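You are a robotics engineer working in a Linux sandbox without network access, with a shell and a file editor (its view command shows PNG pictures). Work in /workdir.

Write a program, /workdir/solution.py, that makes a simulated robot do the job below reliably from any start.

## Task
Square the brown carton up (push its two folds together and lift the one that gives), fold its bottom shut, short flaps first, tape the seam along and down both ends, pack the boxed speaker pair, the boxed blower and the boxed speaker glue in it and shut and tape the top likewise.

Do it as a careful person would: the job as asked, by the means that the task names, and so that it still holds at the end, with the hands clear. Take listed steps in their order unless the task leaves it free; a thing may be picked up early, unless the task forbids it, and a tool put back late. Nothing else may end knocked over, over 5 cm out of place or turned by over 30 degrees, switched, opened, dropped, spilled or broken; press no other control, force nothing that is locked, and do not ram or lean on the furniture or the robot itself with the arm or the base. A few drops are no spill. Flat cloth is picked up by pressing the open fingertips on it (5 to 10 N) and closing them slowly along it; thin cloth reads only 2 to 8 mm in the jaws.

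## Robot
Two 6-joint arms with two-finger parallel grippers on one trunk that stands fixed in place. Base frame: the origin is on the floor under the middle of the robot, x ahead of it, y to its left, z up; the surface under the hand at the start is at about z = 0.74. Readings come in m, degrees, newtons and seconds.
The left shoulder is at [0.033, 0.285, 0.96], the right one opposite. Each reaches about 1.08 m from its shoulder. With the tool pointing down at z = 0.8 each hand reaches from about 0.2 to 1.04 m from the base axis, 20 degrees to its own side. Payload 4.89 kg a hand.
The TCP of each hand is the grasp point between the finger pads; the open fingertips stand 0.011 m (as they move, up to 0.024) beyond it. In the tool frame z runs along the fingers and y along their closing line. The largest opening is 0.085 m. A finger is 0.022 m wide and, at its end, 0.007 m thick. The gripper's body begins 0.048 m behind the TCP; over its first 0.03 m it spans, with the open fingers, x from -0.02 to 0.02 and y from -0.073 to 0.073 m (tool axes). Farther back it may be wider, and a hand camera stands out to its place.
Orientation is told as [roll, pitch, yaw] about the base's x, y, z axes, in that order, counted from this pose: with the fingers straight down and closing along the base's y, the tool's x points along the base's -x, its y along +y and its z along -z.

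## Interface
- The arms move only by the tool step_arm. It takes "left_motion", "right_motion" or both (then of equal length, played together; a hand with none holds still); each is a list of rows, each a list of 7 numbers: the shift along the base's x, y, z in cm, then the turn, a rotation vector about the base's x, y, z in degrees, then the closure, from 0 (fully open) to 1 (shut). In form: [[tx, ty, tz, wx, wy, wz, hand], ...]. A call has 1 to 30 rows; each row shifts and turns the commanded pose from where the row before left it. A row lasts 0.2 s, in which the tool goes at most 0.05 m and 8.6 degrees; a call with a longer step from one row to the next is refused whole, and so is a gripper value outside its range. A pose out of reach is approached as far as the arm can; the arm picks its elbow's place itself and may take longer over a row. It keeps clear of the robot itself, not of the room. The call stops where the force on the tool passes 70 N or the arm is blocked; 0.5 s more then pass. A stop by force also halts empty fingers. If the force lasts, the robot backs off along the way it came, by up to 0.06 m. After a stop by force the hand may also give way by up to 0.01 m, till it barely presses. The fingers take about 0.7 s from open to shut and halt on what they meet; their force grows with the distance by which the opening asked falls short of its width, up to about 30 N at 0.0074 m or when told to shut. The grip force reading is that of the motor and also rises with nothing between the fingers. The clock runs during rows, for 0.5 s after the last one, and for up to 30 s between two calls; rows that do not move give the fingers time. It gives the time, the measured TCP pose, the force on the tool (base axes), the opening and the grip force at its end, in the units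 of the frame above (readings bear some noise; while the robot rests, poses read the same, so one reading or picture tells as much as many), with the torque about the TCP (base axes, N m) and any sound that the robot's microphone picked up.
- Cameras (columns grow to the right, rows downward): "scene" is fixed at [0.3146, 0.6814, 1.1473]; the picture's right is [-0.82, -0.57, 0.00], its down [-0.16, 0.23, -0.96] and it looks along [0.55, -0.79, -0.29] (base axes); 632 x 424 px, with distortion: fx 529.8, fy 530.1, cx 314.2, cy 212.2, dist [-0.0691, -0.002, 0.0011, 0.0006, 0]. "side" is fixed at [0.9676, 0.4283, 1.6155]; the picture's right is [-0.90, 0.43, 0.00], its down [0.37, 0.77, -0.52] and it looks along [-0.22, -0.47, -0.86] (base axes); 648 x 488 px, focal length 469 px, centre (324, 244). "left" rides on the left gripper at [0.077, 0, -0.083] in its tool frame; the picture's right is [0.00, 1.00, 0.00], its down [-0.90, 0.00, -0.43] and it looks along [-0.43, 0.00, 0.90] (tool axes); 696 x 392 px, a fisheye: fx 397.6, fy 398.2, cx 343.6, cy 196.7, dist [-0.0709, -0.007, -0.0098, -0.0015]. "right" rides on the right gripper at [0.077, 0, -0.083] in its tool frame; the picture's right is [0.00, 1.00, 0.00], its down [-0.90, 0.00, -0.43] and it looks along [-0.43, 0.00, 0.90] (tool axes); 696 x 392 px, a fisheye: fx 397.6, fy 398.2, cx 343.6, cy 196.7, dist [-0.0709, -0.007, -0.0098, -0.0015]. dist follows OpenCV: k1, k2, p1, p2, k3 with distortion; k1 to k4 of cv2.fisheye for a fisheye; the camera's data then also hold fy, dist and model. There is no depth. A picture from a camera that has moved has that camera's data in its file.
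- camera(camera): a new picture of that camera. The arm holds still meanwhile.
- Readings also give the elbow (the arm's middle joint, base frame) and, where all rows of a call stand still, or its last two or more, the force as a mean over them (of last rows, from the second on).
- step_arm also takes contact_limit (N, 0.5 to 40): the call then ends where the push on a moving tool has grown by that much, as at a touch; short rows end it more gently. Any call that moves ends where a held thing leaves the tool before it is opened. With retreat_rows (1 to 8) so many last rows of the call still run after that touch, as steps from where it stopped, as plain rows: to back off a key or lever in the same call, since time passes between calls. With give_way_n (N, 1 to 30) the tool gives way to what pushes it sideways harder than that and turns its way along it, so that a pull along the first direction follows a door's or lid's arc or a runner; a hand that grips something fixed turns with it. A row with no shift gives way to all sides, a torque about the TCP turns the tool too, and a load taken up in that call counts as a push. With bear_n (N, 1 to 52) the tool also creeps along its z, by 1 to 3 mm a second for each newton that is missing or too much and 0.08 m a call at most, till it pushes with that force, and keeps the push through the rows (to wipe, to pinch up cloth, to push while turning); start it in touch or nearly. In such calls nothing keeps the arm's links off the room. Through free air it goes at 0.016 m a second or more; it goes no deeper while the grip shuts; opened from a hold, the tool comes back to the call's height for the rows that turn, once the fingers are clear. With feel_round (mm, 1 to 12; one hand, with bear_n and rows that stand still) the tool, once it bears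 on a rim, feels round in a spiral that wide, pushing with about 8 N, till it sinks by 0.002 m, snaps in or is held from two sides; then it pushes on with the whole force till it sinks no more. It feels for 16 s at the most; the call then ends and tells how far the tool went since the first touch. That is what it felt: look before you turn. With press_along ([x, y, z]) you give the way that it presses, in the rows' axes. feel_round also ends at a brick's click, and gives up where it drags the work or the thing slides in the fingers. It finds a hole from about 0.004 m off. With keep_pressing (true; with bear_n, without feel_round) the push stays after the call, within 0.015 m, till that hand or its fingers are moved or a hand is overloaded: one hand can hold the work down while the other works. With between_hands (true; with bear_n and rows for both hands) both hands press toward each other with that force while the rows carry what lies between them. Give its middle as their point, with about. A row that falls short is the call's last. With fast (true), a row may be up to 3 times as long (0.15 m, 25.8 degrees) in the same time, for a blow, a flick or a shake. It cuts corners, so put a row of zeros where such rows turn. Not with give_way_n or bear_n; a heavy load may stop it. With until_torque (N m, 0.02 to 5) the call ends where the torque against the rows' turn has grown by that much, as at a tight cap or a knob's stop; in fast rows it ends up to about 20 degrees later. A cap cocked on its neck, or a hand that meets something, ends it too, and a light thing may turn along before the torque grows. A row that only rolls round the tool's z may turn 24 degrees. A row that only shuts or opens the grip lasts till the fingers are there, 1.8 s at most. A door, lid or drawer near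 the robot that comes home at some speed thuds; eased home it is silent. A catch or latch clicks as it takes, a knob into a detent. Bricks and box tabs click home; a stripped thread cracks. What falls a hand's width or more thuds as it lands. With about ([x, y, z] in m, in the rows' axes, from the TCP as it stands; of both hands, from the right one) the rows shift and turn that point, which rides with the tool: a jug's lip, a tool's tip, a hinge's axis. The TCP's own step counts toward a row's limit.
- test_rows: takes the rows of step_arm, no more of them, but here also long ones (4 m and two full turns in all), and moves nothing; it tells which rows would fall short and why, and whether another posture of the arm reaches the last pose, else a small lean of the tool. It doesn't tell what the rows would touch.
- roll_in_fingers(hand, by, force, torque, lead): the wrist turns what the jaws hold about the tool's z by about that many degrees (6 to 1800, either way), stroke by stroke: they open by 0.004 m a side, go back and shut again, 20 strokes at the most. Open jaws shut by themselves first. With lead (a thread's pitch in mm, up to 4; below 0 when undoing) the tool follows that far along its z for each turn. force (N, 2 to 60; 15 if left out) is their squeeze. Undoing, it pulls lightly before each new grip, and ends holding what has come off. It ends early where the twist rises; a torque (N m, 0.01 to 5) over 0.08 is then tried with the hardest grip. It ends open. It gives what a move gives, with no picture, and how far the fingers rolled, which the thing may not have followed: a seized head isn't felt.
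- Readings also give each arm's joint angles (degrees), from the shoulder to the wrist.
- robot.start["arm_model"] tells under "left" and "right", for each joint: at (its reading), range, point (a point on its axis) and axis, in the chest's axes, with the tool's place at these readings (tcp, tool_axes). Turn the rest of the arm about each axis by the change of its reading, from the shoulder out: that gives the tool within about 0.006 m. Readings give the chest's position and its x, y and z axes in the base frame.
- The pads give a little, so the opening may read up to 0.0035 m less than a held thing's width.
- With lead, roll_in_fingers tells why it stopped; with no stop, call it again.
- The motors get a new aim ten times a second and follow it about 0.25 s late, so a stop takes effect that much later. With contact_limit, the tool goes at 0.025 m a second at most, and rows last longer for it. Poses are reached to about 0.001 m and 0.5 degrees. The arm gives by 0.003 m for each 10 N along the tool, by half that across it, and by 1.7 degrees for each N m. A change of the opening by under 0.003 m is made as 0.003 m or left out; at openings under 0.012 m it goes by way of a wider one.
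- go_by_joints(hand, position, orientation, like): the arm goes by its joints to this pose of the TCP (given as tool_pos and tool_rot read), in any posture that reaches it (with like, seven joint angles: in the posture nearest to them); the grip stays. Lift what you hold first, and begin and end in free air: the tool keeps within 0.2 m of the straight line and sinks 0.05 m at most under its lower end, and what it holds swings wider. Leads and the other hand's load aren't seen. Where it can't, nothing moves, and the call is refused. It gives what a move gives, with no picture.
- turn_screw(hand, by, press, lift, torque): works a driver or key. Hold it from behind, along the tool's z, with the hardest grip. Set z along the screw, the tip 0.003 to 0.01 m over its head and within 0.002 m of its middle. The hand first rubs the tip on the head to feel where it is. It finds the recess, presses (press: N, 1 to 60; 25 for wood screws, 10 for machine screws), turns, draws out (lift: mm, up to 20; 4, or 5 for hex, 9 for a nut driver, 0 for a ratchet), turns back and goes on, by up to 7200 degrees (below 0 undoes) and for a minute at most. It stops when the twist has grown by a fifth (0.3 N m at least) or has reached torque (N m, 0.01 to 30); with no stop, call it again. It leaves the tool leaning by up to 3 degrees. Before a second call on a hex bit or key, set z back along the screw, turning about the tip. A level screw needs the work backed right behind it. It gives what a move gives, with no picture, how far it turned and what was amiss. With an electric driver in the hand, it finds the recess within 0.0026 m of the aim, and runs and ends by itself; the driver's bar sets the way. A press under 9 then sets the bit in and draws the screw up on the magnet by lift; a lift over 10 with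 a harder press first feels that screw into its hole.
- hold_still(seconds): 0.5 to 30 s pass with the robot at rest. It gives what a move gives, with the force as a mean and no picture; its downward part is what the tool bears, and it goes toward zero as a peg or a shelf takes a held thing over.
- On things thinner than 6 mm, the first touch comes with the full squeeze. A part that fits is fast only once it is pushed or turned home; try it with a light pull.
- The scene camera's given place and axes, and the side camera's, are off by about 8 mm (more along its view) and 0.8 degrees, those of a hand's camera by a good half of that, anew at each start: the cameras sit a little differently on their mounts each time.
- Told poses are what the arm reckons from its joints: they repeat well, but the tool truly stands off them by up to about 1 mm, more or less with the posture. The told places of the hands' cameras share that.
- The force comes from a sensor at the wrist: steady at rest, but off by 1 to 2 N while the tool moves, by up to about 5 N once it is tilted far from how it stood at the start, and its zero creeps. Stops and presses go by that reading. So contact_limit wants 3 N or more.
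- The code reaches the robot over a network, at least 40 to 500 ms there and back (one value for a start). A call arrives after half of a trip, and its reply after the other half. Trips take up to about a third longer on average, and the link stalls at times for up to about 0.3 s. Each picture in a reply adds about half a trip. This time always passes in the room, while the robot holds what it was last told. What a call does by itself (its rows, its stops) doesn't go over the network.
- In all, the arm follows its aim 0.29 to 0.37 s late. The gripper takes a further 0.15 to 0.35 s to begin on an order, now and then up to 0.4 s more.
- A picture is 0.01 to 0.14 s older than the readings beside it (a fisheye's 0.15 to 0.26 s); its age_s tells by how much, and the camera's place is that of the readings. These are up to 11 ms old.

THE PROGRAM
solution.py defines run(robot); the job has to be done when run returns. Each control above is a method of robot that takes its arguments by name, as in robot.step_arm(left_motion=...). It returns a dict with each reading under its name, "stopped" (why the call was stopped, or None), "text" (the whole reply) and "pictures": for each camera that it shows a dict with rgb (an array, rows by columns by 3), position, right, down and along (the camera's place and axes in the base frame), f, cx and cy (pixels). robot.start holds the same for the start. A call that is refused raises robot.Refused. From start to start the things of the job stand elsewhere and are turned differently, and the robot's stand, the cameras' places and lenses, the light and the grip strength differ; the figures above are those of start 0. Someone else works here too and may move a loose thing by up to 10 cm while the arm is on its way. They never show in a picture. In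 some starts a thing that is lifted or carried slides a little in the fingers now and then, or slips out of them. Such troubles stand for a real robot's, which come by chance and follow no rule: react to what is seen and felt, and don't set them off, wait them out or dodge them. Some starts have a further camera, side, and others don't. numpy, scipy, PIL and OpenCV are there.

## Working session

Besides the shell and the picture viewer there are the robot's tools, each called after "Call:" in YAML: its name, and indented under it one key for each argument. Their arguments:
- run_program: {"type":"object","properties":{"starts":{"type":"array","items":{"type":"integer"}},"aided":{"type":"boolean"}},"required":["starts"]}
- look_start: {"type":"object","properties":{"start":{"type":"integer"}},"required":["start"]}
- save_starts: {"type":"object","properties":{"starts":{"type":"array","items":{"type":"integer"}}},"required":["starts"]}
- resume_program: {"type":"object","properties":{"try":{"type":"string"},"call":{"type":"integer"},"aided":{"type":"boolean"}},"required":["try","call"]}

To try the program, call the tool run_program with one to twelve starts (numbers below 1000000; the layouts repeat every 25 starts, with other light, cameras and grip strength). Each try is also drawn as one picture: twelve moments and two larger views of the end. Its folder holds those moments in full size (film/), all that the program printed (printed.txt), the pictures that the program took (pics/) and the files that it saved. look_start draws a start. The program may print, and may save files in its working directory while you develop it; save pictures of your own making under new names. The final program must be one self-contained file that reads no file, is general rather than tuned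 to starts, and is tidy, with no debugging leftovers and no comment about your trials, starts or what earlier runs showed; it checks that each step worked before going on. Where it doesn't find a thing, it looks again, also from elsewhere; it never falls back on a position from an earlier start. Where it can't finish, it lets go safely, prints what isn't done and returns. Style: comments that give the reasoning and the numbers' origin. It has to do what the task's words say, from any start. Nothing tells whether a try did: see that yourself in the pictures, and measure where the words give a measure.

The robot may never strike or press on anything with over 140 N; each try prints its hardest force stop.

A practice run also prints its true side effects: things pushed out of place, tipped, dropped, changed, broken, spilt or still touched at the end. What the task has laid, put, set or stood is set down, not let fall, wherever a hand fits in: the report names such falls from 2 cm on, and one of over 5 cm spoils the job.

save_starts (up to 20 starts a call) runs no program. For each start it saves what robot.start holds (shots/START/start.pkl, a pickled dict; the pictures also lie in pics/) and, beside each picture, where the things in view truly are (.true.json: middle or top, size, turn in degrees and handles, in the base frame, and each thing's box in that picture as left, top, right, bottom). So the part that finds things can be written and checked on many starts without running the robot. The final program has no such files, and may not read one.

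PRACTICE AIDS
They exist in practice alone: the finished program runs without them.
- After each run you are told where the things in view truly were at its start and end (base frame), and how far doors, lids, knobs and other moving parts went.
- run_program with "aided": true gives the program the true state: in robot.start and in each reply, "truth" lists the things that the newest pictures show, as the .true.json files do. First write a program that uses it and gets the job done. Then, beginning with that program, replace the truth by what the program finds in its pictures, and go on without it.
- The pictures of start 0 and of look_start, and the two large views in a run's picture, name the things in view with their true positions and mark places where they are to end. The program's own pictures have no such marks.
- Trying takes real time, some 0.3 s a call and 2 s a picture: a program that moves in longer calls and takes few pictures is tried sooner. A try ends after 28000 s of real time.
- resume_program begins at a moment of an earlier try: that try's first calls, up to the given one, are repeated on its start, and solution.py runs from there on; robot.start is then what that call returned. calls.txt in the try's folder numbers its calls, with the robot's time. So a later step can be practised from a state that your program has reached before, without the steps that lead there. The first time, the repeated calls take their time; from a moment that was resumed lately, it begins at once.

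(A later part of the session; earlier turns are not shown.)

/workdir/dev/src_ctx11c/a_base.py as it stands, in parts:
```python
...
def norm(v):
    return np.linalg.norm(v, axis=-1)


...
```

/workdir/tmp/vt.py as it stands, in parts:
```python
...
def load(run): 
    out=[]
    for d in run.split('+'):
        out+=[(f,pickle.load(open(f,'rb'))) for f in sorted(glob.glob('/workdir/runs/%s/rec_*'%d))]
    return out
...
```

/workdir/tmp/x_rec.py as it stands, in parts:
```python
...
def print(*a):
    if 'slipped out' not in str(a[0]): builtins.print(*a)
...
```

View /workdir/runs/084_start116/film.png

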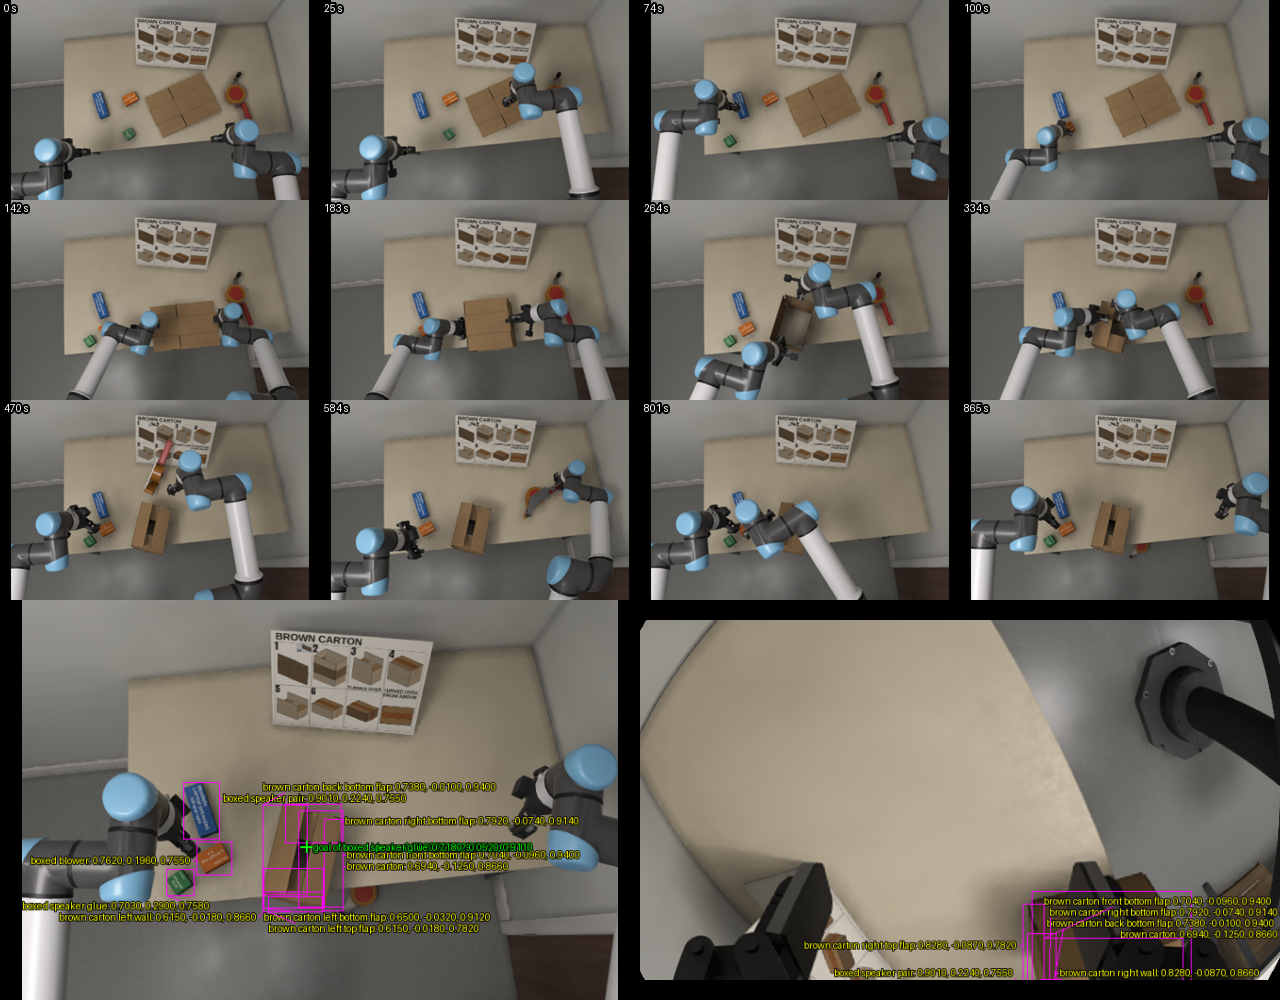

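```bash
cd /workdir; cat src/c_things.py src/e_eyes.py
```

```text
# ---------------------------------------------------------------------------------------------
# The things of the job, with the sizes measured on them. Each is a set of convex solids of known
# colours. unknowns() gives what a look may correct, and by about how much; variants() gives the
# states that lie too far apart for that.
# ---------------------------------------------------------------------------------------------

BOARD = 0.003                  # thickness of the card
LENGTH, WIDTH = 0.22, 0.15     # the carton's inside
HEIGHT = 0.102                 # from hinge to hinge of a long wall
FLAP = 0.076
TUCK = 0.004                   # the short flaps hinge this much lower, to lie under the long ones
END, FLANK = (LENGTH + BOARD) / 2, (WIDTH + BOARD) / 2  # from the middle to the flaps' hinges
FLAT = 1.5                     # the angle between the walls of the flat carton
RIGHT, FAR, LEFT, NEAR = range(4)

# Boxes in the order of packing: length, width, height.
BOXES = {'speaker pair': vec(0.15, 0.052, 0.03),
         'blower': vec(0.078, 0.056, 0.03),
         'speaker glue': vec(0.05, 0.05, 0.036)}

# The tape gun lies on its side. In its frame x runs to the nose and z up from the table.
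HANDLE, HANDLE_SIZE = vec(-0.087, -0.0175, 0.029), vec(0.128, 0.021, 0.03)
HANDLE_END = HANDLE - 0.029 * X  # 35 mm short of it
ROLL, ROLL_RADIUS, TAPE_WIDTH = vec(0.0365, 0.008, 0.029), 0.054, 0.048
ROLLER, ROLLER_RADIUS = vec(0.1415, -0.0505, 0.029), 0.012
PLATE = np.array([(-0.037, -0.03, 0), (0.145, -0.057, 0), (0.07, 0.025, 0), (-0.037, 0.025, 0)])

CUBE = np.array(list(itertools.product((0, 1), repeat=3)), float)


def block(corner, *edges):
    """The vertices of the block that three edges span from a corner."""
    return corner + CUBE @ np.array(edges)


def upright_block(middle, size):
    return block(middle - size / 2, *np.diag(size))


def cylinder(middle, radius, height):
    return np.array([middle + vec(radius * cos(a), radius * sin(a), z)
                     for a in range(0, 360, 15) for z in (-height / 2, height / 2)])


def middle_of(thing):
    vertices = np.vstack(thing.solids())
    return (vertices.min(0) + vertices.max(0)) / 2


class Place(namedtuple('Place', 'x y heading')):
    """Where something stands on the table."""
    SPREADS = 0.02, 0.02, 12

    @property
    def Q(self):
        return rot(Z, self.heading)

    def at(self, x, y, z):
        """A point given in the thing's own axes, with z counted from the table."""
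        return vec(self.x, self.y, TABLE) + self.Q @ vec(x, y, z)

    def put(self, solids):
        origin, Q = self.at(0, 0, 0), self.Q
        return [origin + solid @ Q.T for solid in solids]

    def moved(self, offset):
        return Place(self.x + offset[0], self.y + offset[1], self.heading)

    def is_near(self, other, distance, angle):
        turn = nearest_angle(self.heading - other.heading, 0, 360)
        return math.dist(self[:2], other[:2]) < distance and abs(turn) < angle

    def toward(self, other, share):
        return Place(*blend(vec(*self), vec(*other), share))


ORIGIN = Place(0, 0, 0)


class Thing:
    least_match = 0.72  # the share of its outline that must lie on edges
    least_points = 16   # and how many points of it at least
    dull_below = 0.0    # the height under which its outline cannot be trusted

    def variants(self):
        return []

    def screens(self, eye):
        """Its parts of other colours that are in the way when it is seen from eye."""
        return []

    def fallen(self):
        """Lists of the ways in which it may lie after a fall, the likelier first."""
        return []


class Carton(namedtuple('Carton', 'stance place corner flaps', defaults=((0,) * 4,)), Thing):
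    """The carton as it is now.

    stance: 'lying' on a long wall, 'upended' on its open top flaps, 'tipped' onto its far end
            while it is turned over, or 'upright' on its bottom.
    place:  lying, the middle of its left fold, with x along the tube and away from the robot;
            else the middle of its walls, with x along the seam and away from the robot.
    corner: the angle between the walls, 90 when it is square.
    flaps:  how far those being worked on are folded in: right, far, left, near.
    """
    name, colours, period = 'carton', ('card', 'tape'), 180

    @property
    def Q(self):
        return self.place.Q

    @property
    def rim(self):
        """The height of the long flaps' hinges over the table, when it stands."""
        return HEIGHT + (FLAP - 0.001 if self.stance == 'upended' else BOARD / 2)

    @property
    def waist(self):
        """The height of its middle over the table, when it is square."""
        return {'lying': FLANK + BOARD / 2, 'tipped': END + BOARD / 2}.get(self.stance, self.rim - HEIGHT / 2)

    def at(self, x, y, z):
        """A point in the standing carton's axes, with z counted from its rim."""
        return self.place.at(x, y, self.rim + z)

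    def solids(self):
        """Four walls and eight flaps. The walls hinge on their inner faces, the flaps at mid-thickness."""
        along, across = LENGTH / 2 * X, WIDTH / 2 * vec(cos(self.corner), sin(self.corner), 0)
        corners = [-along - across, along - across, along + across, across - along]
        below = 90 if self.stance == 'upright' else 0
        solids = []
        for k, (a, b) in enumerate(zip(corners, corners[1:] + corners[:1])):
            run = unit(b - a)
            out, half = vec(run[1], -run[0], 0), HEIGHT / 2 - (TUCK if k in (FAR, NEAR) else 0)
            solids.append(block(a - half * Z, b - a, BOARD * out, 2 * half * Z))
            for up, angle in ((Z, self.flaps[k]), (-Z, below)):
                face = BOARD * (out * cos(angle) + up * sin(angle))
                hinge = a + 0.002 * run + BOARD / 2 * out + half * up
                solids.append(block(hinge - face / 2, b - a - 0.004 * run, face,
                                    FLAP * (up * cos(angle) - out * sin(angle))))
        if self.stance == 'lying':
            return self.place.put((solid - corners[0]) @ np.array([-Y, Z, -X]) + BOARD * Z for solid in solids)
        # Out of square, it tips a little further to rest on its end wall.
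        tip = rot(Y, 90) @ rot(Z, 90 - self.corner) if self.stance == 'tipped' else np.eye(3)
        return self.place.put(solid @ tip.T + self.waist * Z for solid in solids)

    def unknowns(self):
        return (vec(*self.place, self.corner, *self.flaps),
                vec(*Place.SPREADS, 8 if self.corner > 5 else 0.3, *[0.3 if self.stance == 'lying' else 6] * 4))

    def adjusted(self, values):
        return Carton(self.stance, Place(*values[:3]), values[3], tuple(values[4:]))

    def variants(self):
        if self.stance == 'lying':
            return [self._replace(corner=corner) for corner in (FLAT, *range(15, 120, 15))]
        return [self._replace(flaps=(*self.flaps[:k], angle, *self.flaps[k + 1:]))
                for k in range(4) for angle in (0, 50, 90)]


class Box(namedtuple('Box', 'name place dropped on_side', defaults=(False, False)), Thing):
    """A box that was dropped may lie on its side. It is packed like that, and still fits under the flaps."""
    dull_below = TABLE + 0.015  # seen at a slant, its glossy sides mirror the table

    @property
    def size(self):
        return BOXES[self.name][[0, 2, 1] if self.on_side else [0, 1, 2]]

    @property
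    def colours(self):
        return (self.name,)

    @property
    def period(self):
        return 90 if self.size[0] == self.size[1] else 180

    def solids(self):
        return self.place.put([upright_block(self.size[2] / 2 * Z, self.size)])

    def unknowns(self):
        return vec(*self.place), vec(*Place.SPREADS)

    def adjusted(self, values):
        return self._replace(place=Place(*values))

    def variants(self):
        return [self._replace(place=self.place._replace(heading=self.place.heading + turn), on_side=on_side)
                for on_side in {False, self.dropped} for turn in (0, 45, 90, 135)]


class Gun(namedtuple('Gun', 'place roll pitch', defaults=(0, 0)), Thing):
    """roll (about its length) and pitch (nose down) are zero unless it has fallen."""
    name, colours, period = 'tape gun', ('tape', 'handle'), 360
    least_match, least_points = 0.6, 60
    COLOURED = upright_block(HANDLE, HANDLE_SIZE), cylinder(ROLL, ROLL_RADIUS, TAPE_WIDTH)
    HULL = np.vstack([*COLOURED, cylinder(ROLL, 0.04, 2 * ROLL[2]), cylinder(ROLLER, ROLLER_RADIUS, 2 * ROLLER[2])])
    # Roll and pitch in which it can rest: on either side, on either edge, and on its nose.
    RESTS = (0, 0), (180, -4), (90, -7), (-90, -21), (-90, 50)
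    PROPPED = tuple(itertools.product(range(-135, 181, 45), (-35, 0, 35, 65)))

    @property
    def is_flat(self):
        return math.hypot(self.roll, self.pitch) < 3

    @property
    def axes(self):
        return self.place.Q @ rot(Y, self.pitch) @ rot(X, self.roll)

    def at(self, points):
        axes = self.axes
        return self.place.at(0, 0, -(self.HULL @ axes[2]).min()) + points @ axes.T

    @property
    def top(self):
        """The point of its surface over the roll's middle, which is about where its weight acts."""
        upright = abs(self.axes[2, 2])
        return self.at(ROLL) + Z / max(upright / ROLL[2], math.sqrt(1 - upright ** 2) / ROLL_RADIUS)

    def solids(self):
        return [self.at(solid) for solid in self.COLOURED]

    def screens(self, eye):
        return [self.at(PLATE)] if (eye - self.at(ROLL)) @ self.axes[:, 2] < 0 else []

    def unknowns(self):
        return vec(*self.place, self.roll, self.pitch), vec(*Place.SPREADS, *[0.01 if self.is_flat else 8] * 2)

    def adjusted(self, values):
        return Gun(Place(*values[:3]), *values[3:])

    def fallen(self):
        return [[Gun(ORIGIN, *angles) for angles in ways] for ways in (self.RESTS, self.PROPPED)]


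class Grip(namedtuple('Grip', 'x y z lean')):
    """Where a hand holds a thing, in the thing's frame, and how far it leans back from upright."""

    def on(self, place):
        return Pose(place.at(*self[:3]), place.Q @ rot(Y, -self.lean) @ DOWN)


class Held(namedtuple('Held', 'thing hand grip'), Thing):
    """A thing in a hand, given by its pose. Between the pads it can slide two ways and turn."""
    least_match = 0.5  # a finger hides part of it

    @property
    def colours(self):
        return self.thing.colours

    def solids(self):
        p, R = self.grip.on(self.thing.place)[:2]
        return [self.hand.p + (solid - p) @ R @ self.hand.R.T for solid in self.thing.solids()]

    def unknowns(self):
        return vec(*self.grip), vec(0.01, 0.0005, 0.01, 12)

    def adjusted(self, values):
        return self._replace(grip=Grip(*values))

    def variants(self):
        return [self._replace(grip=Grip(self.grip.x + slide, *self.grip[1:3], self.grip.lean + turn))
                for slide in (-0.03, -0.015, 0, 0.015, 0.03) for turn in range(-45, 46, 15)]


class Table(namedtuple('Table', 'angle near left')):
    """The table's near and left edges, in axes turned by angle."""

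    def margin(self, points):
        """How far points lie inside both edges."""
        along, across = np.moveaxis(points @ rot(Z, self.angle)[:2, :2], -1, 0)
        return np.minimum(along - self.near, self.left - across)

    def place(self, y, depth):
        """The place at y that lies depth inside the near edge and heads straight onto the table."""
        return Place((self.near + depth - y * sin(self.angle)) / cos(self.angle), y, self.angle)


def find_table(pictures):
    """The corner of the plan view that takes in the most table and the least floor."""
    steps, floor = np.arange(-1.3, 1.3, 0.01), TINTS['floor']
    best = (-np.inf, None)
    for angle in range(-60, 61, 2):
        points = grid(steps[110:], steps, TABLE) @ rot(Z, angle).T
        tints = np.array([p.sample(p.raw_tint, p.pixels(points)) - p.camera.table_tint for p in pictures])
        # What has a strong colour may lie on the table or beyond it, and counts for neither.
        votes = np.where(norm(tints) < 0.3, np.clip(2 - 4 * tints @ floor / (floor @ floor), -1, 1), 0)
        worked_on = (np.abs(points[..., :2] - (0.7, 0.05)) < (0.35, 0.65)).all(-1)
        sums = (np.sign(votes.sum(0)) * worked_on)[::-1].cumsum(0)[::-1].cumsum(1)
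        i, j = np.unravel_index(sums.argmax(), sums.shape)
        best = max(best, (sums[i, j], Table(angle, steps[110 + i], steps[j])))
    return best[1]


def view(eye, target, spin=0):
    """The open hand's pose that has its camera at eye and looking at target, the fingers beyond it."""
    along = unit(target - eye)
    right = unit(np.cross(Z, along))
    R = np.column_stack([right, np.cross(along, right), along]) @ rot(Z, spin) @ CAMERA_AXES.T
    return Pose(eye - R @ CAMERA_AT, R, WIDE)


class Eyes:
    """Looks with the cameras of the hands, which can be brought close and calibrated."""

    def __init__(self, arms):
        self.arms = arms
        self.cameras = {hand: Camera() for hand in HANDS}
        self.scenery = {}  # the standing carton and the gun, as last seen

    def shoot(self, **poses):
        """Bring the hands to poses and take a picture with each that is empty."""
        self.arms.move(exact=False, **poses)
        self.arms.rest()
        return [Picture(self.arms.robot.camera(camera=hand)['pictures'][hand], self.cameras[hand])
                for hand in poses if hand not in self.arms.holding]

    def free(self, **poses):
        return {hand: pose for hand, pose in poses.items() if hand not in self.arms.holding}

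    def overview(self, lean=0):
        """Pictures of the whole table. The second pair shows what the fingers hide in the first."""
        return (self.shoot(**self.free(left=aloft(0.6, 0.22, 1.1, 0, lean), right=aloft(0.6, -0.42, 1.1, 0, lean)))
                + self.shoot(**self.free(left=aloft(0.76, 0.2, 1.08, -50, lean),
                                         right=aloft(0.74, -0.52, 1.08, 60, lean))))

    def close_up(self, thing):
        """Pictures from about 0.4 m: of the carton with both hands, of the rest with the hand that takes it."""
        target = middle_of(thing)
        if isinstance(thing, Carton):
            Q = rot(Z, 0 if thing.stance == 'lying' else -22)
            return self.shoot(**self.free(left=view(target + Q @ vec(-0.2, 0.25, 0.35), target),
                                          right=view(target + Q @ vec(-0.15, -0.26, 0.35), target)))
        if isinstance(thing, Box):
            # From straight above it glares. From one side only, it looks much the same lying on its side.
            out = outward('left', target)
            offsets = [-0.15 * out, 0.19 * np.cross(Z, out) - 0.1 * out][:2 if thing.dropped else 1]
            return [self.shoot(left=view(target + offset + 0.33 * Z, target))[0] for offset in offsets]
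        eye = target - 0.15 * outward('right', target) + 0.35 * Z
        pictures = self.shoot(right=view(np.maximum(eye, (0, -0.6, 0)), target))
        if not thing.is_flat or target[1] > -0.35:
            # It has fallen, and may lie at any slant or behind the carton.
            pictures += self.shoot(right=view(target + vec(-0.04, -0.2 if target[1] > -0.35 else 0.2, 0.33), target))
        return pictures

    def pick_out(self, pictures, guesses, fallen=()):
        # Tape, card in shade and the blower's box are too much alike to be told by colour.
        name = guesses[0].name
        for other in self.scenery.values():
            if name in ('tape gun', 'blower') and other.name != name:
                for picture in pictures:
                    picture.hide(other)
        found, likeliest = recognise(pictures, guesses, fallen)
        if isinstance(found, Gun) or isinstance(found, Carton) and found.stance != 'lying':
            self.scenery[name] = found
        return found, likeliest

    def find(self, *guesses):
        """A thing as seen from close by. If it is not as guessed, the whole table is searched."""
        aim, leans = guesses[0].place != ORIGIN and guesses[0], itertools.cycle((20, 0))
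        for count in range(8):
            pictures = self.close_up(aim) if aim else self.overview(next(leans))
            found, likeliest = self.pick_out(pictures, guesses, guesses[0].fallen()[:1 if count < 2 else 2])
            if found and aim and norm(middle_of(found) - middle_of(aim)) < 0.04:
                return found
            aim, guesses = found if aim else likeliest, (found, *guesses) if found else guesses
        raise Lost(f'the {guesses[0].name} is not to be seen')

    def survey(self):
        """The table, the flat carton, the gun and the boxes."""
        for lean in (0, 20, 0):
            pictures = self.overview(lean)
            for camera in self.cameras.values():
                camera.learn_tint([picture for picture in pictures if picture.camera is camera])
            candidates = search(pictures, [Carton('lying', ORIGIN, FLAT)])
            if candidates:
                carton = fit(pictures, candidates[0]).thing
                pictures += self.circle(carton)
                carton, match, _ = fit(pictures, carton, self.cameras.values())
                if match > 0.85:
                    break
        else:
            raise Lost('the flat carton is not to be seen')
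        table = find_table(pictures)
        gun, *boxes = [self.pick_out(pictures, [thing])[0] or self.find(thing)
                       for thing in (Gun(ORIGIN), *(Box(name, ORIGIN) for name in BOXES))]
        return table, carton, gun, boxes

    def circle(self, carton):
        """The flat carton from several sides and at several spins, which shows how the cameras sit."""
        target = middle_of(carton)

        def of(offset, spin=0):
            return view(target + offset, target, spin)

        return (self.shoot(left=of(vec(-0.1, 0.12, 0.38)), right=aloft(0.6, -0.62, 1.08))
                + self.shoot(left=of(vec(-0.2, 0.05, 0.33), 60))
                + self.shoot(left=aloft(0.62, 0.25, 1.08), right=of(vec(-0.12, -0.05, 0.38)))
                + self.shoot(right=of(vec(-0.05, -0.2, 0.33), 70)))

    def grip(self, hand, thing, grip, pictures):
        """How a hand truly holds a thing, by the other hand's pictures. None if it is not there."""
        held = settle(pictures, Held(thing, self.arms.measured(hand), grip))
        return held.thing.grip if held.sound else None

    def gun_grip(self, grip):
        """Show the gun to the left hand, from the side on which its slipping is plainest."""
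        shown = Pose(vec(0.66, -0.4, 1.02), rot(Y, -30) @ DOWN)
        target = shown.p + 0.08 * X
        for offset in (vec(-0.04, 0.36, 0.12), vec(0.02, 0.34, 0.2)):
            seen = self.grip('right', Gun(ORIGIN), grip, self.shoot(left=view(target + offset, target), right=shown))
            if seen:
                break
        self.arms.move(left=aloft(0.66, 0.15, 1.15, -60))
        return seen

    def box_grip(self, box, grip):
        """Look from the right at the box that the left hand holds over the carton."""
        target = self.arms.aim['left'].p
        for offset in (vec(-0.17, -0.27, 0.17), vec(-0.08, -0.3, 0.22)):
            seen = self.grip('left', box, grip, self.shoot(right=view(target + offset, target)))
            if seen:
                return seen
        return None

    def is_inside(self, carton, box):
        """Whether half of the box's smallest face shows its colour inside the open carton."""
        picture, = self.shoot(left=view(carton.at(-0.05, 0, 0.24), carton.at(0.02, 0, -0.07)))
        cells = carton.place.put([grid(np.arange(-0.11, 0.11, 0.004), np.arange(-0.075, 0.075, 0.004), 0.04)])[0]
        # Only the full colour counts: the card in its own shade has half of the blower's.
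        area = 0.004 ** 2 * (picture.sample(picture.likeness(box.colours), picture.pixels(cells)) > 0.8).sum()
        return area > box.size[1] * box.size[2] / 2

    def bare_parts(self, carton):
        """Where the seam or an end of the shut carton shows no tape."""
        pictures = self.shoot(left=view(carton.at(-0.27, 0.1, 0.24), carton.at(-0.02, 0, 0)),
                              right=view(carton.at(0.25, -0.22, 0.12), carton.at(END, 0, -0.02)))
        self.arms.move(right=aloft(*carton.at(0, -0.28, 0.2)))

        def taped(picture, xs, zs):
            """Shade strengthens the card's tint too, so the middle is compared with the card beside it."""
            spots = np.array([[carton.at(x, y, z) for x in xs for z in zs] for y in (-0.008, 0.008, -0.05, 0.05)])
            tint = picture.sample(picture.raw_tint, picture.pixels(spots)).sum(-1)
            return np.mean(tint[:2] > np.nanmedian(tint[2:]) + 0.15) > 0.95

        down = np.linspace(-0.01, -0.04, 14)
        parts = {'the seam': taped(pictures[0], np.linspace(-0.104, 0.104, 41), [0.002]),
                 'the near end': taped(pictures[0], [-END - 0.002], down),
                 'the far end': taped(pictures[1], [END + 0.002], down)}
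        return [name for name in parts if not parts[name]]
```

```bash
cd /workdir; cat src/z_dev.py src/build.py; awk 'NR>=215' runs/084_start116/calls.txt | tr '\n' ';' | cut -c1-4500; ls runs/084_start116/pics | grep png | tr '\n' ' '
```

```text
import pickle, io, base64, sys, traceback
class Dev:
    """wraps the robot: counts calls, keeps the truth, saves pictures and states"""
    def __init__(s, robot, calls=0):
        s.r = robot; s.start = robot.start; s.calls = calls; s.T = {}; s.n = 0; s.shots = {}; s.take(robot.start); s.clock = 0
    def take(s, rep):
        for t in rep.get('truth') or []: s.T[t['name']] = t
        s.clock = rep.get('clock', getattr(s, 'clock', 0))
        return rep
    def __getattr__(s, name):
        def call(**kw):
            s.calls += 1; rep = s.take(getattr(s.r, name)(**kw))
            if name == 'camera': s.shots[kw['camera']] = rep['pictures'][kw['camera']]
            if name == 'step_arm':
                f = sys._getframe(1); names = []
                while f and len(names) < 2:
                    if f.f_code.co_name not in ('play', 'play2', 'move', 'both', 'one', 'shift', 'set_opening'): names.append('%s:%d' % (f.f_code.co_name, f.f_lineno))
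                    f = f.f_back
                hs = [h for h in HANDS if h + '_motion' in kw]
                with open('trace.txt', 'a') as o:
                    o.write('%d %s %s %s %s %s\n' % (s.calls, '<'.join(names), ' '.join('%s p%s F%s w%.3f' % (h[0].upper(), np.round(rep[h + '_tool_pos'], 3).tolist(), np.round(rep[h + '_wrist_force']).astype(int).tolist(), rep[h + '_width']) for h in hs).replace(', ', ',') + ''.join(' o%s' % np.round(rep[h + '_wrist_force']).astype(int).tolist() for h in HANDS if h not in hs and norm(vec(*rep[h + '_wrist_force'])) > 3).replace(', ', ','), s.brief(), (rep['stopped'] or '')[:60], ' '.join(re.findall(r'heard: .*', rep['text'])) + s.roller(rep, names)))
            return rep
        return call
    def roller(s, rep, names):
        if not any('roll' in n for n in names) or 'red tape gun' not in s.T: return ''
        g = s.T['red tape gun']; up = s.T['brown carton']['centre'][2] > 0.83
        c = s.carton('upended' if up else 'upright', -22); d = unit(c.Q.T @ (vec(*g['centre']) - g['handles'][0])); o = c.Q.T @ (vec(*g['centre']) - c.at(0, 0, 0))
        a = unit(-Y + d * d[1]); b = np.cross(a, d); k = bearing((0.094, 0.0175)); x = d * cos(k) - b * sin(k); y = np.cross(a, x)
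        r = o + ROLLER[0] * x + ROLLER[1] * y; f = sys._getframe(1)
        while f and f.f_code.co_name != 'tape_seam': f = f.f_back
        if not f: return ''
        plan = f.f_locals['carton']; G = s.grip(vec(*rep['right_tool_pos']), Rotation.from_euler('xyz', rep['right_tool_rot'], degrees=True).as_matrix() @ DOWN)
        return ' ROLLER %s seam %+.0f lean %.1f/%.1f gz %.0f/%.0f gf %.0f' % (np.round(1e3 * r).astype(int).tolist(), 1e3 * (plan.Q.T @ (c.at(r[0], 0, 0) - plan.at(0, 0, 0)))[1], G.lean, f.f_locals['grip'].lean, 1e3 * G.z, 1e3 * f.f_locals['grip'].z, rep['right_grasp_force'])
    def now(s, n): return s.T.get('brown carton ' + n, {}).get('now', -1)
    def brief(s):
        c = s.T.get('brown carton')
        if not c: return ''
        return 'C%s y%.0f t%.0f a%.0f b%s t%s' % (str(c['centre']).replace(' ', ''), c['yaw'], c['tilt'], 180 - s.now('back wall'), *['/'.join('%.0f' % s.now(w + ' ' + e + ' flap') for w in ws) for e, ws in (('bottom', ('front', 'right', 'back', 'left')), ('top', ('front', 'left', 'back', 'right')))])
    def say(s, *a):
        def f(x):
            if isinstance(x, float): return '%.3f' % x if abs(x) < 1.5 else '%.1f' % x
            if isinstance(x, (tuple, list, np.ndarray)): return '(' + ' '.join(f(v) for v in x) + ')'
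            return str(x)
        print('[%d]' % s.calls, *[f(x) for x in a])
    def record(s, tag, pics, poses):
        pickle.dump(dict(tag=tag, pics=pics, poses=poses, truth=s.T), open('rec_%04d_%s.pkl' % (s.calls, tag), 'wb'))
    def carton(s, stance, like):
        c = s.T['brown carton']; f = vec(*c['centre']); a = 180 - s.now('back wall')
        if stance == 'lying':
            h = c['yaw'] + 90
            return Carton(stance, Place(*(f + rot(Z, h) @ Y * 0.11)[:2], h), a)
        m = (f + vec(*s.T['brown carton back wall']['centre'])) / 2
        e, ws = ('bottom', ('front', 'right', 'back', 'left')) if stance == 'upended' else ('top', ('front', 'left', 'back', 'right'))
        return Carton(stance, Place(m[0], m[1], nearest_angle(c['yaw'], like, 180)), a if stance == 'upended' else 180 - a, tuple(s.now(w + ' ' + e + ' flap') for w in ws))
    def place(s, n): return Place(*s.T[n]['centre'][:2], s.T[n]['yaw'])
    def boxes(s, names): return {n: s.place('boxed ' + n) for n in names}
    def gun(s): return s.place('red tape gun')
    def grip(s, p, R):
        g = s.T['red tape gun']; v = R[:, 1]
        d = vec(*g['centre']) - vec(*g['handles'][0]); u = unit(d - v * (d @ v))
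        G = np.column_stack([u, v, np.cross(u, v)]); pl = G.T @ (p - vec(*g['centre'])); Rl = G.T @ R
        return Grip(pl[0], pl[1], pl[2] + 0.029, bearing((-Rl[2, 2], Rl[0, 2])))
    def judge(s, t):
        try:
            if isinstance(t, Carton):
                if t.stance == 'tipped': return ''
                tr = s.carton(t.stance, t.place.heading); p = tr.place; extra = [] if abs(tr.corner - t.corner) < 2.5 and (t.stance == 'lying' or all(abs(a - b) < 15 for a, b in zip(tr.flaps[:3], t.flaps))) else ['STATE', tr.corner, tr.flaps]
            elif isinstance(t, Gun) and not (t.is_flat and s.T['red tape gun']['tilt'] < 3):
                g = s.T['red tape gun']; e = 1e3 * (t.at(HANDLE - 0.007 * X) - g['handles'][0]); return ['ERR', e, 'tilt', g['tilt']] if norm(e) > 8 else ''
            elif isinstance(t, Box) and abs(s.T['boxed ' + t.name]['centre'][2] - TABLE - t.size[2] / 2) > 0.003: return ['WRONG UP', s.T['boxed ' + t.name]['centre']]
            elif isinstance(t, Box) and t.on_side: return ['err', 1e3 * (vec(*t.place[:2]) - s.T['boxed ' + t.name]['centre'][:2])]
            else: p = s.gun() if isinstance(t, Gun) else s.place('boxed ' + t.name); extra = []
        except KeyError: return ''
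        e = vec(t.place.x - p.x, t.place.y - p.y, nearest_angle(t.place.heading - p.heading, 0, t.period)) * (1e3, 1e3, 1)
        return ['OFF', e, *extra] if norm(e[:2]) > 3.5 or abs(e[2]) > 2.5 or extra else ''
def hook():
    shoot, find, survey, grip, attempt, bare = Eyes.shoot, Eyes.find, Eyes.survey, Eyes.grip, Job.attempt, Eyes.bare_parts
    def shoot2(self, **poses):
        DEV.shots = {}; out = shoot(self, **poses)
        if RECORD: DEV.record(sys._getframe(1).f_code.co_name, DEV.shots, {h: tuple(self.arms.measured(h)) for h in HANDS})
        return out
    def find2(self, *guesses):
        n = DEV.calls; t = find(self, *guesses); j = DEV.judge(t); g = guesses[0]
        moved = norm(vec(*t.place[:2]) - g.place[:2]) > 0.02 or abs(nearest_angle(t.place.heading - g.place.heading, 0, t.period)) > 10
        if isinstance(t, Gun):
            if j or moved or not t.is_flat: DEV.say('gun', '%.2f %.2f h%.0f r%.0f p%.0f' % (*t.place, t.roll, t.pitch), 'n', DEV.calls - n, *j)
        elif j or moved or DEV.calls - n > 6: DEV.say('find', t, 'n', DEV.calls - n, *(['GUESS', g.place] if moved else []), *j)
        return t
    def survey2(self):
        table, c, g, bs = out = survey(self)
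        DEV.say('table', table, 'C', c.place, 'G', g.place, *[x for t in (c, g, *bs) if DEV.judge(t) for x in (t.name, *DEV.judge(t))])
        return out
    def grip2(self, hand, thing, g, pictures):
        out = grip(self, hand, thing, g, pictures)
        if not out or norm(vec(*out[:3]) - g[:3]) > 0.004 or abs(out.lean - g.lean) > 4:
            DEV.say('grip', thing.name, out, 'was', g, *(['true', DEV.grip(*self.arms.measured(hand)[:2])] if hand == 'right' and 'red tape gun' in DEV.T else []))
        return out
    def attempt2(self, action, *a):
        def act(*a):
            try: action(*a)
            except Trouble as e:
                DEV.say('at', *['%s:%d' % (f.name, f.lineno) for f in traceback.extract_tb(e.__traceback__)][1:4], DEV.brief()); raise
        return attempt(self, act, *a)
    Eyes.shoot, Eyes.find, Eyes.survey, Eyes.grip, Job.attempt = shoot2, find2, survey2, grip2, attempt2
RECORD = True
class P(pickle.Pickler):
    def persistent_id(s, o):
        if isinstance(o, Dev): return 'DEV'
        if isinstance(o, type) and globals().get(o.__name__) is o and o.__module__ == __name__: return o.__name__
class U(pickle.Unpickler):
    def persistent_load(s, n): return globals()[n]
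def run(robot):
    global DEV
    DEV = Dev(robot, FROM_CALL); hook(); marks = []
    if STATE: job, T = U(io.BytesIO(base64.b64decode(STATE))).load(); DEV.T = {**T, **DEV.T}
    else: job = Job(DEV)
    if 'scratch' in globals(): return scratch(job)
    for i, (name, step) in enumerate(job.steps()):
        if i < FIRST: continue
        with open('state_%02d_%d.pkl' % (i, DEV.calls), 'wb') as o: P(o).dump((job, DEV.T))
        if i >= LAST: break
        marks.append('%d@%d' % (i, DEV.calls))
        try: step()
        except (Trouble, Lost) as e:
            DEV.say('FAILED', e, ['%s:%d' % (f.name, f.lineno) for f in traceback.extract_tb(e.__traceback__)][1:]); break
    else: marks.append('DONE')
    if 'DONE' in marks and 'brown carton' in DEV.T:
        marks += ['OUTSIDE ' + n for n in BOXES if distance_to(vec(*DEV.T['boxed ' + n]['centre'][:2]), *footprint(job.carton)) > 0]
    DEV.say(*marks, 't=%.0f' % DEV.clock, DEV.brief())
"""build.py [try step] [-last N]: writes ../solution.py (dev build)"""
import sys,glob,base64,re,os,json
a=sys.argv[1:]; last=99
if '-last' in a: i=a.index('-last'); last=int(a[i+1]); del a[i:i+2]
extra=''
if '-x' in a: i=a.index('-x'); extra=open(a[i+1]).read(); del a[i:i+2]
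os.chdir(os.path.dirname(os.path.abspath(__file__)))
src=''.join(open(f).read() for f in sorted(glob.glob('[a-y]_*.py')))
state,first,call='',0,0
if a:
    r,_,st=a[0].partition(':'); d=glob.glob('../runs/%03d_start%s'%(int(r),st or '*'))[0]; first=int(a[1]); f=glob.glob(d+'/state_%02d_*.pkl'%first)[0]
    call=int(re.search(r'_(\d+)\.pkl',f).group(1)); state=base64.b64encode(open(f,'rb').read()).decode()
    print('resume',os.path.basename(d),call)
src+='\n\n'+open('z_dev.py').read()+f'FIRST, LAST, FROM_CALL = {first}, {last}, {call}\nSTATE = {state!r}\n'
src+=extra
open('../solution.py','w').write(src); compile(src,'s','exec')
215 457.1 s camera;216 460.1 s step_arm;217 461.5 s hold_still;218 461.8 s camera;219 462.4 s camera;220 469.6 s step_arm;221 471.0 s hold_still;222 471.3 s camera;223 474.7 s step_arm;224 476.1 s hold_still;225 476.4 s camera;226 483.3 s step_arm;227 485.3 s step_arm;228 488.0 s step_arm;229 490.8 s step_arm;230 492.2 s step_arm;231 493.9 s step_arm;232 499.3 s step_arm;233 500.7 s hold_still;234 501.1 s camera;235 501.6 s camera;236 504.5 s step_arm;237 505.8 s hold_still;238 506.2 s camera;239 509.2 s step_arm;240 510.5 s hold_still;241 510.8 s camera;242 515.9 s step_arm;243 517.3 s hold_still;244 517.7 s camera;245 520.8 s step_arm;246 522.1 s hold_still;247 522.5 s camera;248 525.8 s step_arm;249 527.8 s step_arm;250 530.6 s step_arm;251 533.6 s step_arm;252 536.6 s step_arm;253 540.3 s step_arm;254 542.1 s step_arm;255 544.6 s step_arm;256 547.9 s step_arm;257 551.2 s step_arm;258 552.6 s hold_still;259 552.9 s camera;260 553.5 s camera;261 556.8 s step_arm;262 558.2 s hold_still;263 558.5 s camera;264 561.5 s step_arm;265 562.8 s hold_still;266 563.2 s camera;267 568.9 s step_arm;268 570.2 s hold_still;269 570.5 s camera;270 573.6 s step_arm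;271 575.0 s hold_still;272 575.4 s camera;273 578.4 s step_arm;274 581.4 s step_arm;275 584.0 s step_arm;276 586.2 s step_arm;277 588.3 s step_arm;278 591.0 s step_arm;279 593.0 s step_arm;280 596.7 s step_arm;281 598.0 s hold_still;282 598.3 s camera;283 598.9 s camera;284 602.5 s step_arm;285 603.8 s hold_still;286 604.2 s camera;287 607.4 s step_arm;288 608.7 s hold_still;289 609.0 s camera;290 612.1 s step_arm;291 615.0 s step_arm;292 617.6 s step_arm;293 619.8 s step_arm;294 626.9 s step_arm;295 628.2 s step_arm;296 635.2 s step_arm;297 636.6 s step_arm;298 638.2 s step_arm;299 640.6 s step_arm;300 642.4 s step_arm;301 644.2 s step_arm;302 647.6 s step_arm;303 649.0 s hold_still;304 649.3 s camera;305 649.9 s camera;306 653.4 s step_arm;307 654.7 s hold_still;308 655.1 s camera;309 659.4 s step_arm;310 660.7 s hold_still;311 661.1 s camera;312 661.6 s camera;313 664.6 s step_arm;314 665.9 s hold_still;315 666.3 s camera;316 666.8 s camera;317 675.3 s step_arm;318 676.6 s hold_still;319 677.0 s camera;320 679.3 s step_arm;321 680.7 s hold_still;322 681.0 s camera;323 699.0 s step_arm;324 700.3 s hold_still;325 700.7 s camera;326 701.2 s camera;327 704.0 s step_arm;328 705.4 s hold_still;329 705.8 s camera;330 706.3 s camera;331 736.2 s step_arm;332 737.5 s hold_still;333 737.8 s camera;334 740.2 s step_arm;335 741.5 s hold_still;336 741.9 s camera;337 760.2 s step_arm;338 761.5 s hold_still;339 761.8 s camera;340 762.3 s camera;341 765.3 s step_arm;342 766.7 s hold_still;343 767.1 s camera;344 767.5 s camera;345 800.8 s step_arm;346 802.2 s hold_still;347 802.5 s camera;348 804.9 s step_arm;349 806.2 s hold_still;350 806.5 s camera;351 825.3 s step_arm;352 826.7 s hold_still;353 827.0 s camera;354 827.5 s camera;355 830.4 s step_arm;356 831.7 s hold_still;357 832.1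 s camera;358 832.6 s camera;359 863.0 s step_arm;360 864.6 s step_arm;
000_left.png 000_right.png 000_scene.png 000_side.png 003_left.png 004_right.png 008_left.png 009_right.png 013_left.png 014_right.png 018_left.png 022_left.png 023_right.png 026_right.png 030_left.png 034_left.png 037_left.png 050_left.png 054_left.png 058_left.png 073_left.png 076_left.png 080_left.png 084_left.png 085_right.png 113_left.png 114_right.png 126_left.png 127_right.png 145_left.png 146_right.png 155_left.png 156_right.png 165_left.png 166_right.png 175_left.png 176_right.png 205_left.png 206_right.png 210_right.png 219_left.png 223_left.png 246_left.png 247_right.png 250_right.png 253_left.png 254_right.png 257_left.png 258_right.png 262_right.png 265_right.png 275_left.png 276_right.png 279_right.png 282_right.png 285_right.png 288_right.png 301_left.png 302_right.png 306_right.png 309_right.png 312_right.png 315_right.png 326_left.png 327_right.png 330_right.png 333_right.png 350_left.png 351_right.png 354_right.png 357_left.png 358_right.png 361_left.png 362_right.png 365_right.png 368_right.png 372_left.png 373_right.png 376_left.png 377_right.png 381_right.png 384_right.png 387_left.png 388_right.png 391_left.png 392_right.png 396_right.png 399_right.png 402_left.png 403_right.png 406_left.png 407_right.png 
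```

```bash
cd /workdir; cat > tmp/mont.py <<'EOF'
import sys, cv2, numpy as np, os
out,cols,scale=sys.argv[1],int(sys.argv[2]),float(sys.argv[3]); ims=[]
for p in sys.argv[4:]:
    im=cv2.imread(p); im=cv2.resize(im,(int(696*scale),int(im.shape[0]*696*scale/im.shape[1])),interpolation=cv2.INTER_AREA)
    cv2.putText(im,os.path.basename(p)[:-4],(5,16),0,0.5,(0,0,255),2); ims.append(im)
h=max(i.shape[0] for i in ims); ims=[np.pad(i,((0,h-i.shape[0]),(0,0),(0,0))) for i in ims]
ims+=[np.zeros_like(ims[0])]*(-len(ims)%cols)
cv2.imwrite(out,np.vstack([np.hstack(ims[i:i+cols]) for i in range(0,len(ims),cols)]))
EOF
d=runs/084_start116/pics; python tmp/mont.py tmp/m1.png 3 0.66 $d/{219_left,223_left,246_left,247_right,250_right,262_right,265_right,279_right,285_right,288_right,306_right,312_right,315_right,330_right,333_right,350_left,351_right,354_right}.png; awk 'NR>=180 && NR<=216' runs/084_start116/calls.txt | tr '\n' ';'
```

```text
180 394.1 s step_arm;181 395.5 s hold_still;182 395.9 s camera;183 398.7 s step_arm;184 400.3 s step_arm;185 401.8 s hold_still;186 402.1 s camera;187 406.4 s step_arm;188 407.8 s hold_still;189 409.2 s step_arm;190 410.5 s hold_still;191 412.1 s step_arm;192 413.4 s hold_still;193 415.3 s step_arm;194 416.6 s hold_still;195 419.6 s step_arm;196 422.5 s step_arm;197 423.9 s step_arm;198 425.2 s step_arm;199 426.7 s step_arm;200 427.9 s step_arm;201 429.7 s step_arm;202 433.6 s step_arm;203 435.8 s step_arm;204 437.8 s step_arm;205 443.0 s step_arm;206 444.4 s hold_still;207 444.7 s camera;208 445.2 s camera;209 448.7 s step_arm;210 450.0 s hold_still;211 450.4 s camera;212 455.0 s step_arm;213 456.3 s hold_still;214 456.7 s camera;215 457.1 s camera;216 460.1 s step_arm;
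```

View /workdir/tmp/m1.png

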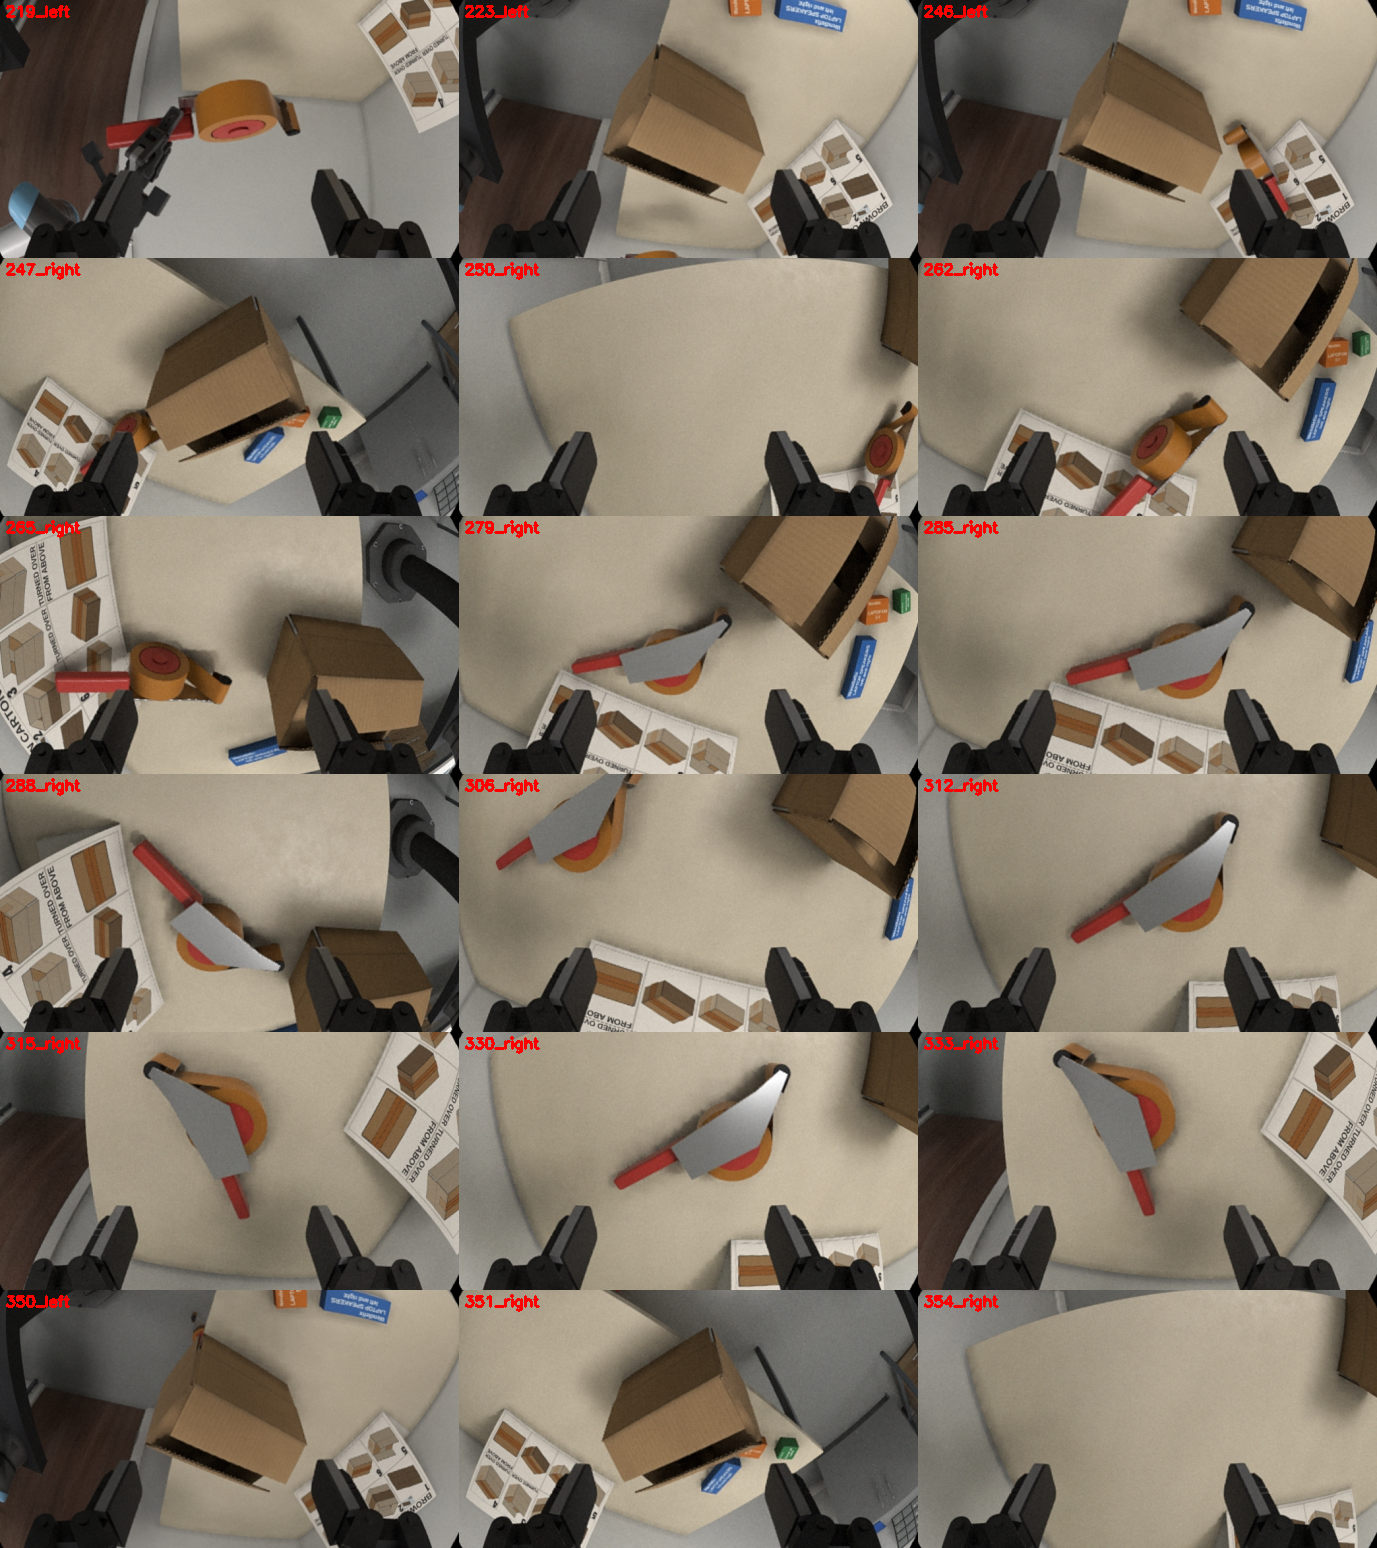

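```bash
cd /workdir; ls shots | tr '\n' ' '; ls shots/21 shots/21/pics 2>/dev/null; python - <<'EOF'
import json,glob,numpy as np
for s in range(25):
    g=None
    for f in glob.glob(f'shots/{s}/pics/*.true.json')+glob.glob(f'shots/{s}/*.true.json'):
        T=json.load(open(f)); T=T if isinstance(T,list) else T.get('things',T)
        for t in T:
            if 'gun' in t['name']: g=t
    if g: print(s,g['centre'],g['yaw'],g['handles'], round(float(np.linalg.norm(np.array(g['handles'][0])-[0.033,-0.285,0.96])),3))
    else: print(s,None)
EOF
d=runs/084_start121/pics; ls $d | grep png | tr '\n' ' '; python tmp/mont.py tmp/m1.png 2 1 $d/{000_scene,004_right,009_right}.png $(ls $d/*right.png | tail -1)
```

```text
0 1 10 11 12 13 14 15 16 17 18 19 2 20 21 22 23 24 3 4 5 6 7 8 9 shots/21:
pics
start.pkl

shots/21/pics:
000_left.json
000_left.png
000_left.true.json
000_right.json
000_right.png
000_right.true.json
000_scene.json
000_scene.png
000_scene.true.json
000_side.json
000_side.png
000_side.true.json
0 None
1 [0.947, -0.529, 0.769] 28.0 [[0.873, -0.589, 0.769]] 0.914
2 None
3 None
4 None
5 None
6 None
7 None
8 None
9 None
10 None
11 [0.882, -0.515, 0.769] 3.0 [[0.789, -0.537, 0.769]] 0.819
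12 None
13 [0.908, -0.531, 0.769] 12.0 [[0.82, -0.567, 0.769]] 0.858
14 None
15 None
16 None
17 None
18 None
19 None
20 None
21 None
22 None
23 None
24 [0.818, -0.589, 0.769] 13.0 [[0.731, -0.627, 0.769]] 0.8
000_left.png 000_right.png 000_scene.png 000_side.png 003_left.png 004_right.png 008_left.png 009_right.png 013_left.png 014_right.png 018_left.png 022_left.png 023_right.png 027_right.png 031_left.png 032_right.png 036_left.png 037_right.png 041_right.png 045_left.png 049_left.png 052_left.png 065_left.png 069_left.png 073_left.png 083_left.png 087_left.png 090_left.png 094_left.png 106_left.png 110_left.png 113_left.png 125_left.png 129_left.png 132_left.png 136_left.png 137_right.png 148_left.png 150_right.png 177_left.png 178_right.png 191_left.png 192_right.png 209_left.png 210_right.png 219_left.png 220_right.png 228_left.png 229_right.png 238_left.png 239_right.png 268_left.png 269_right.png 272_right.png 
```

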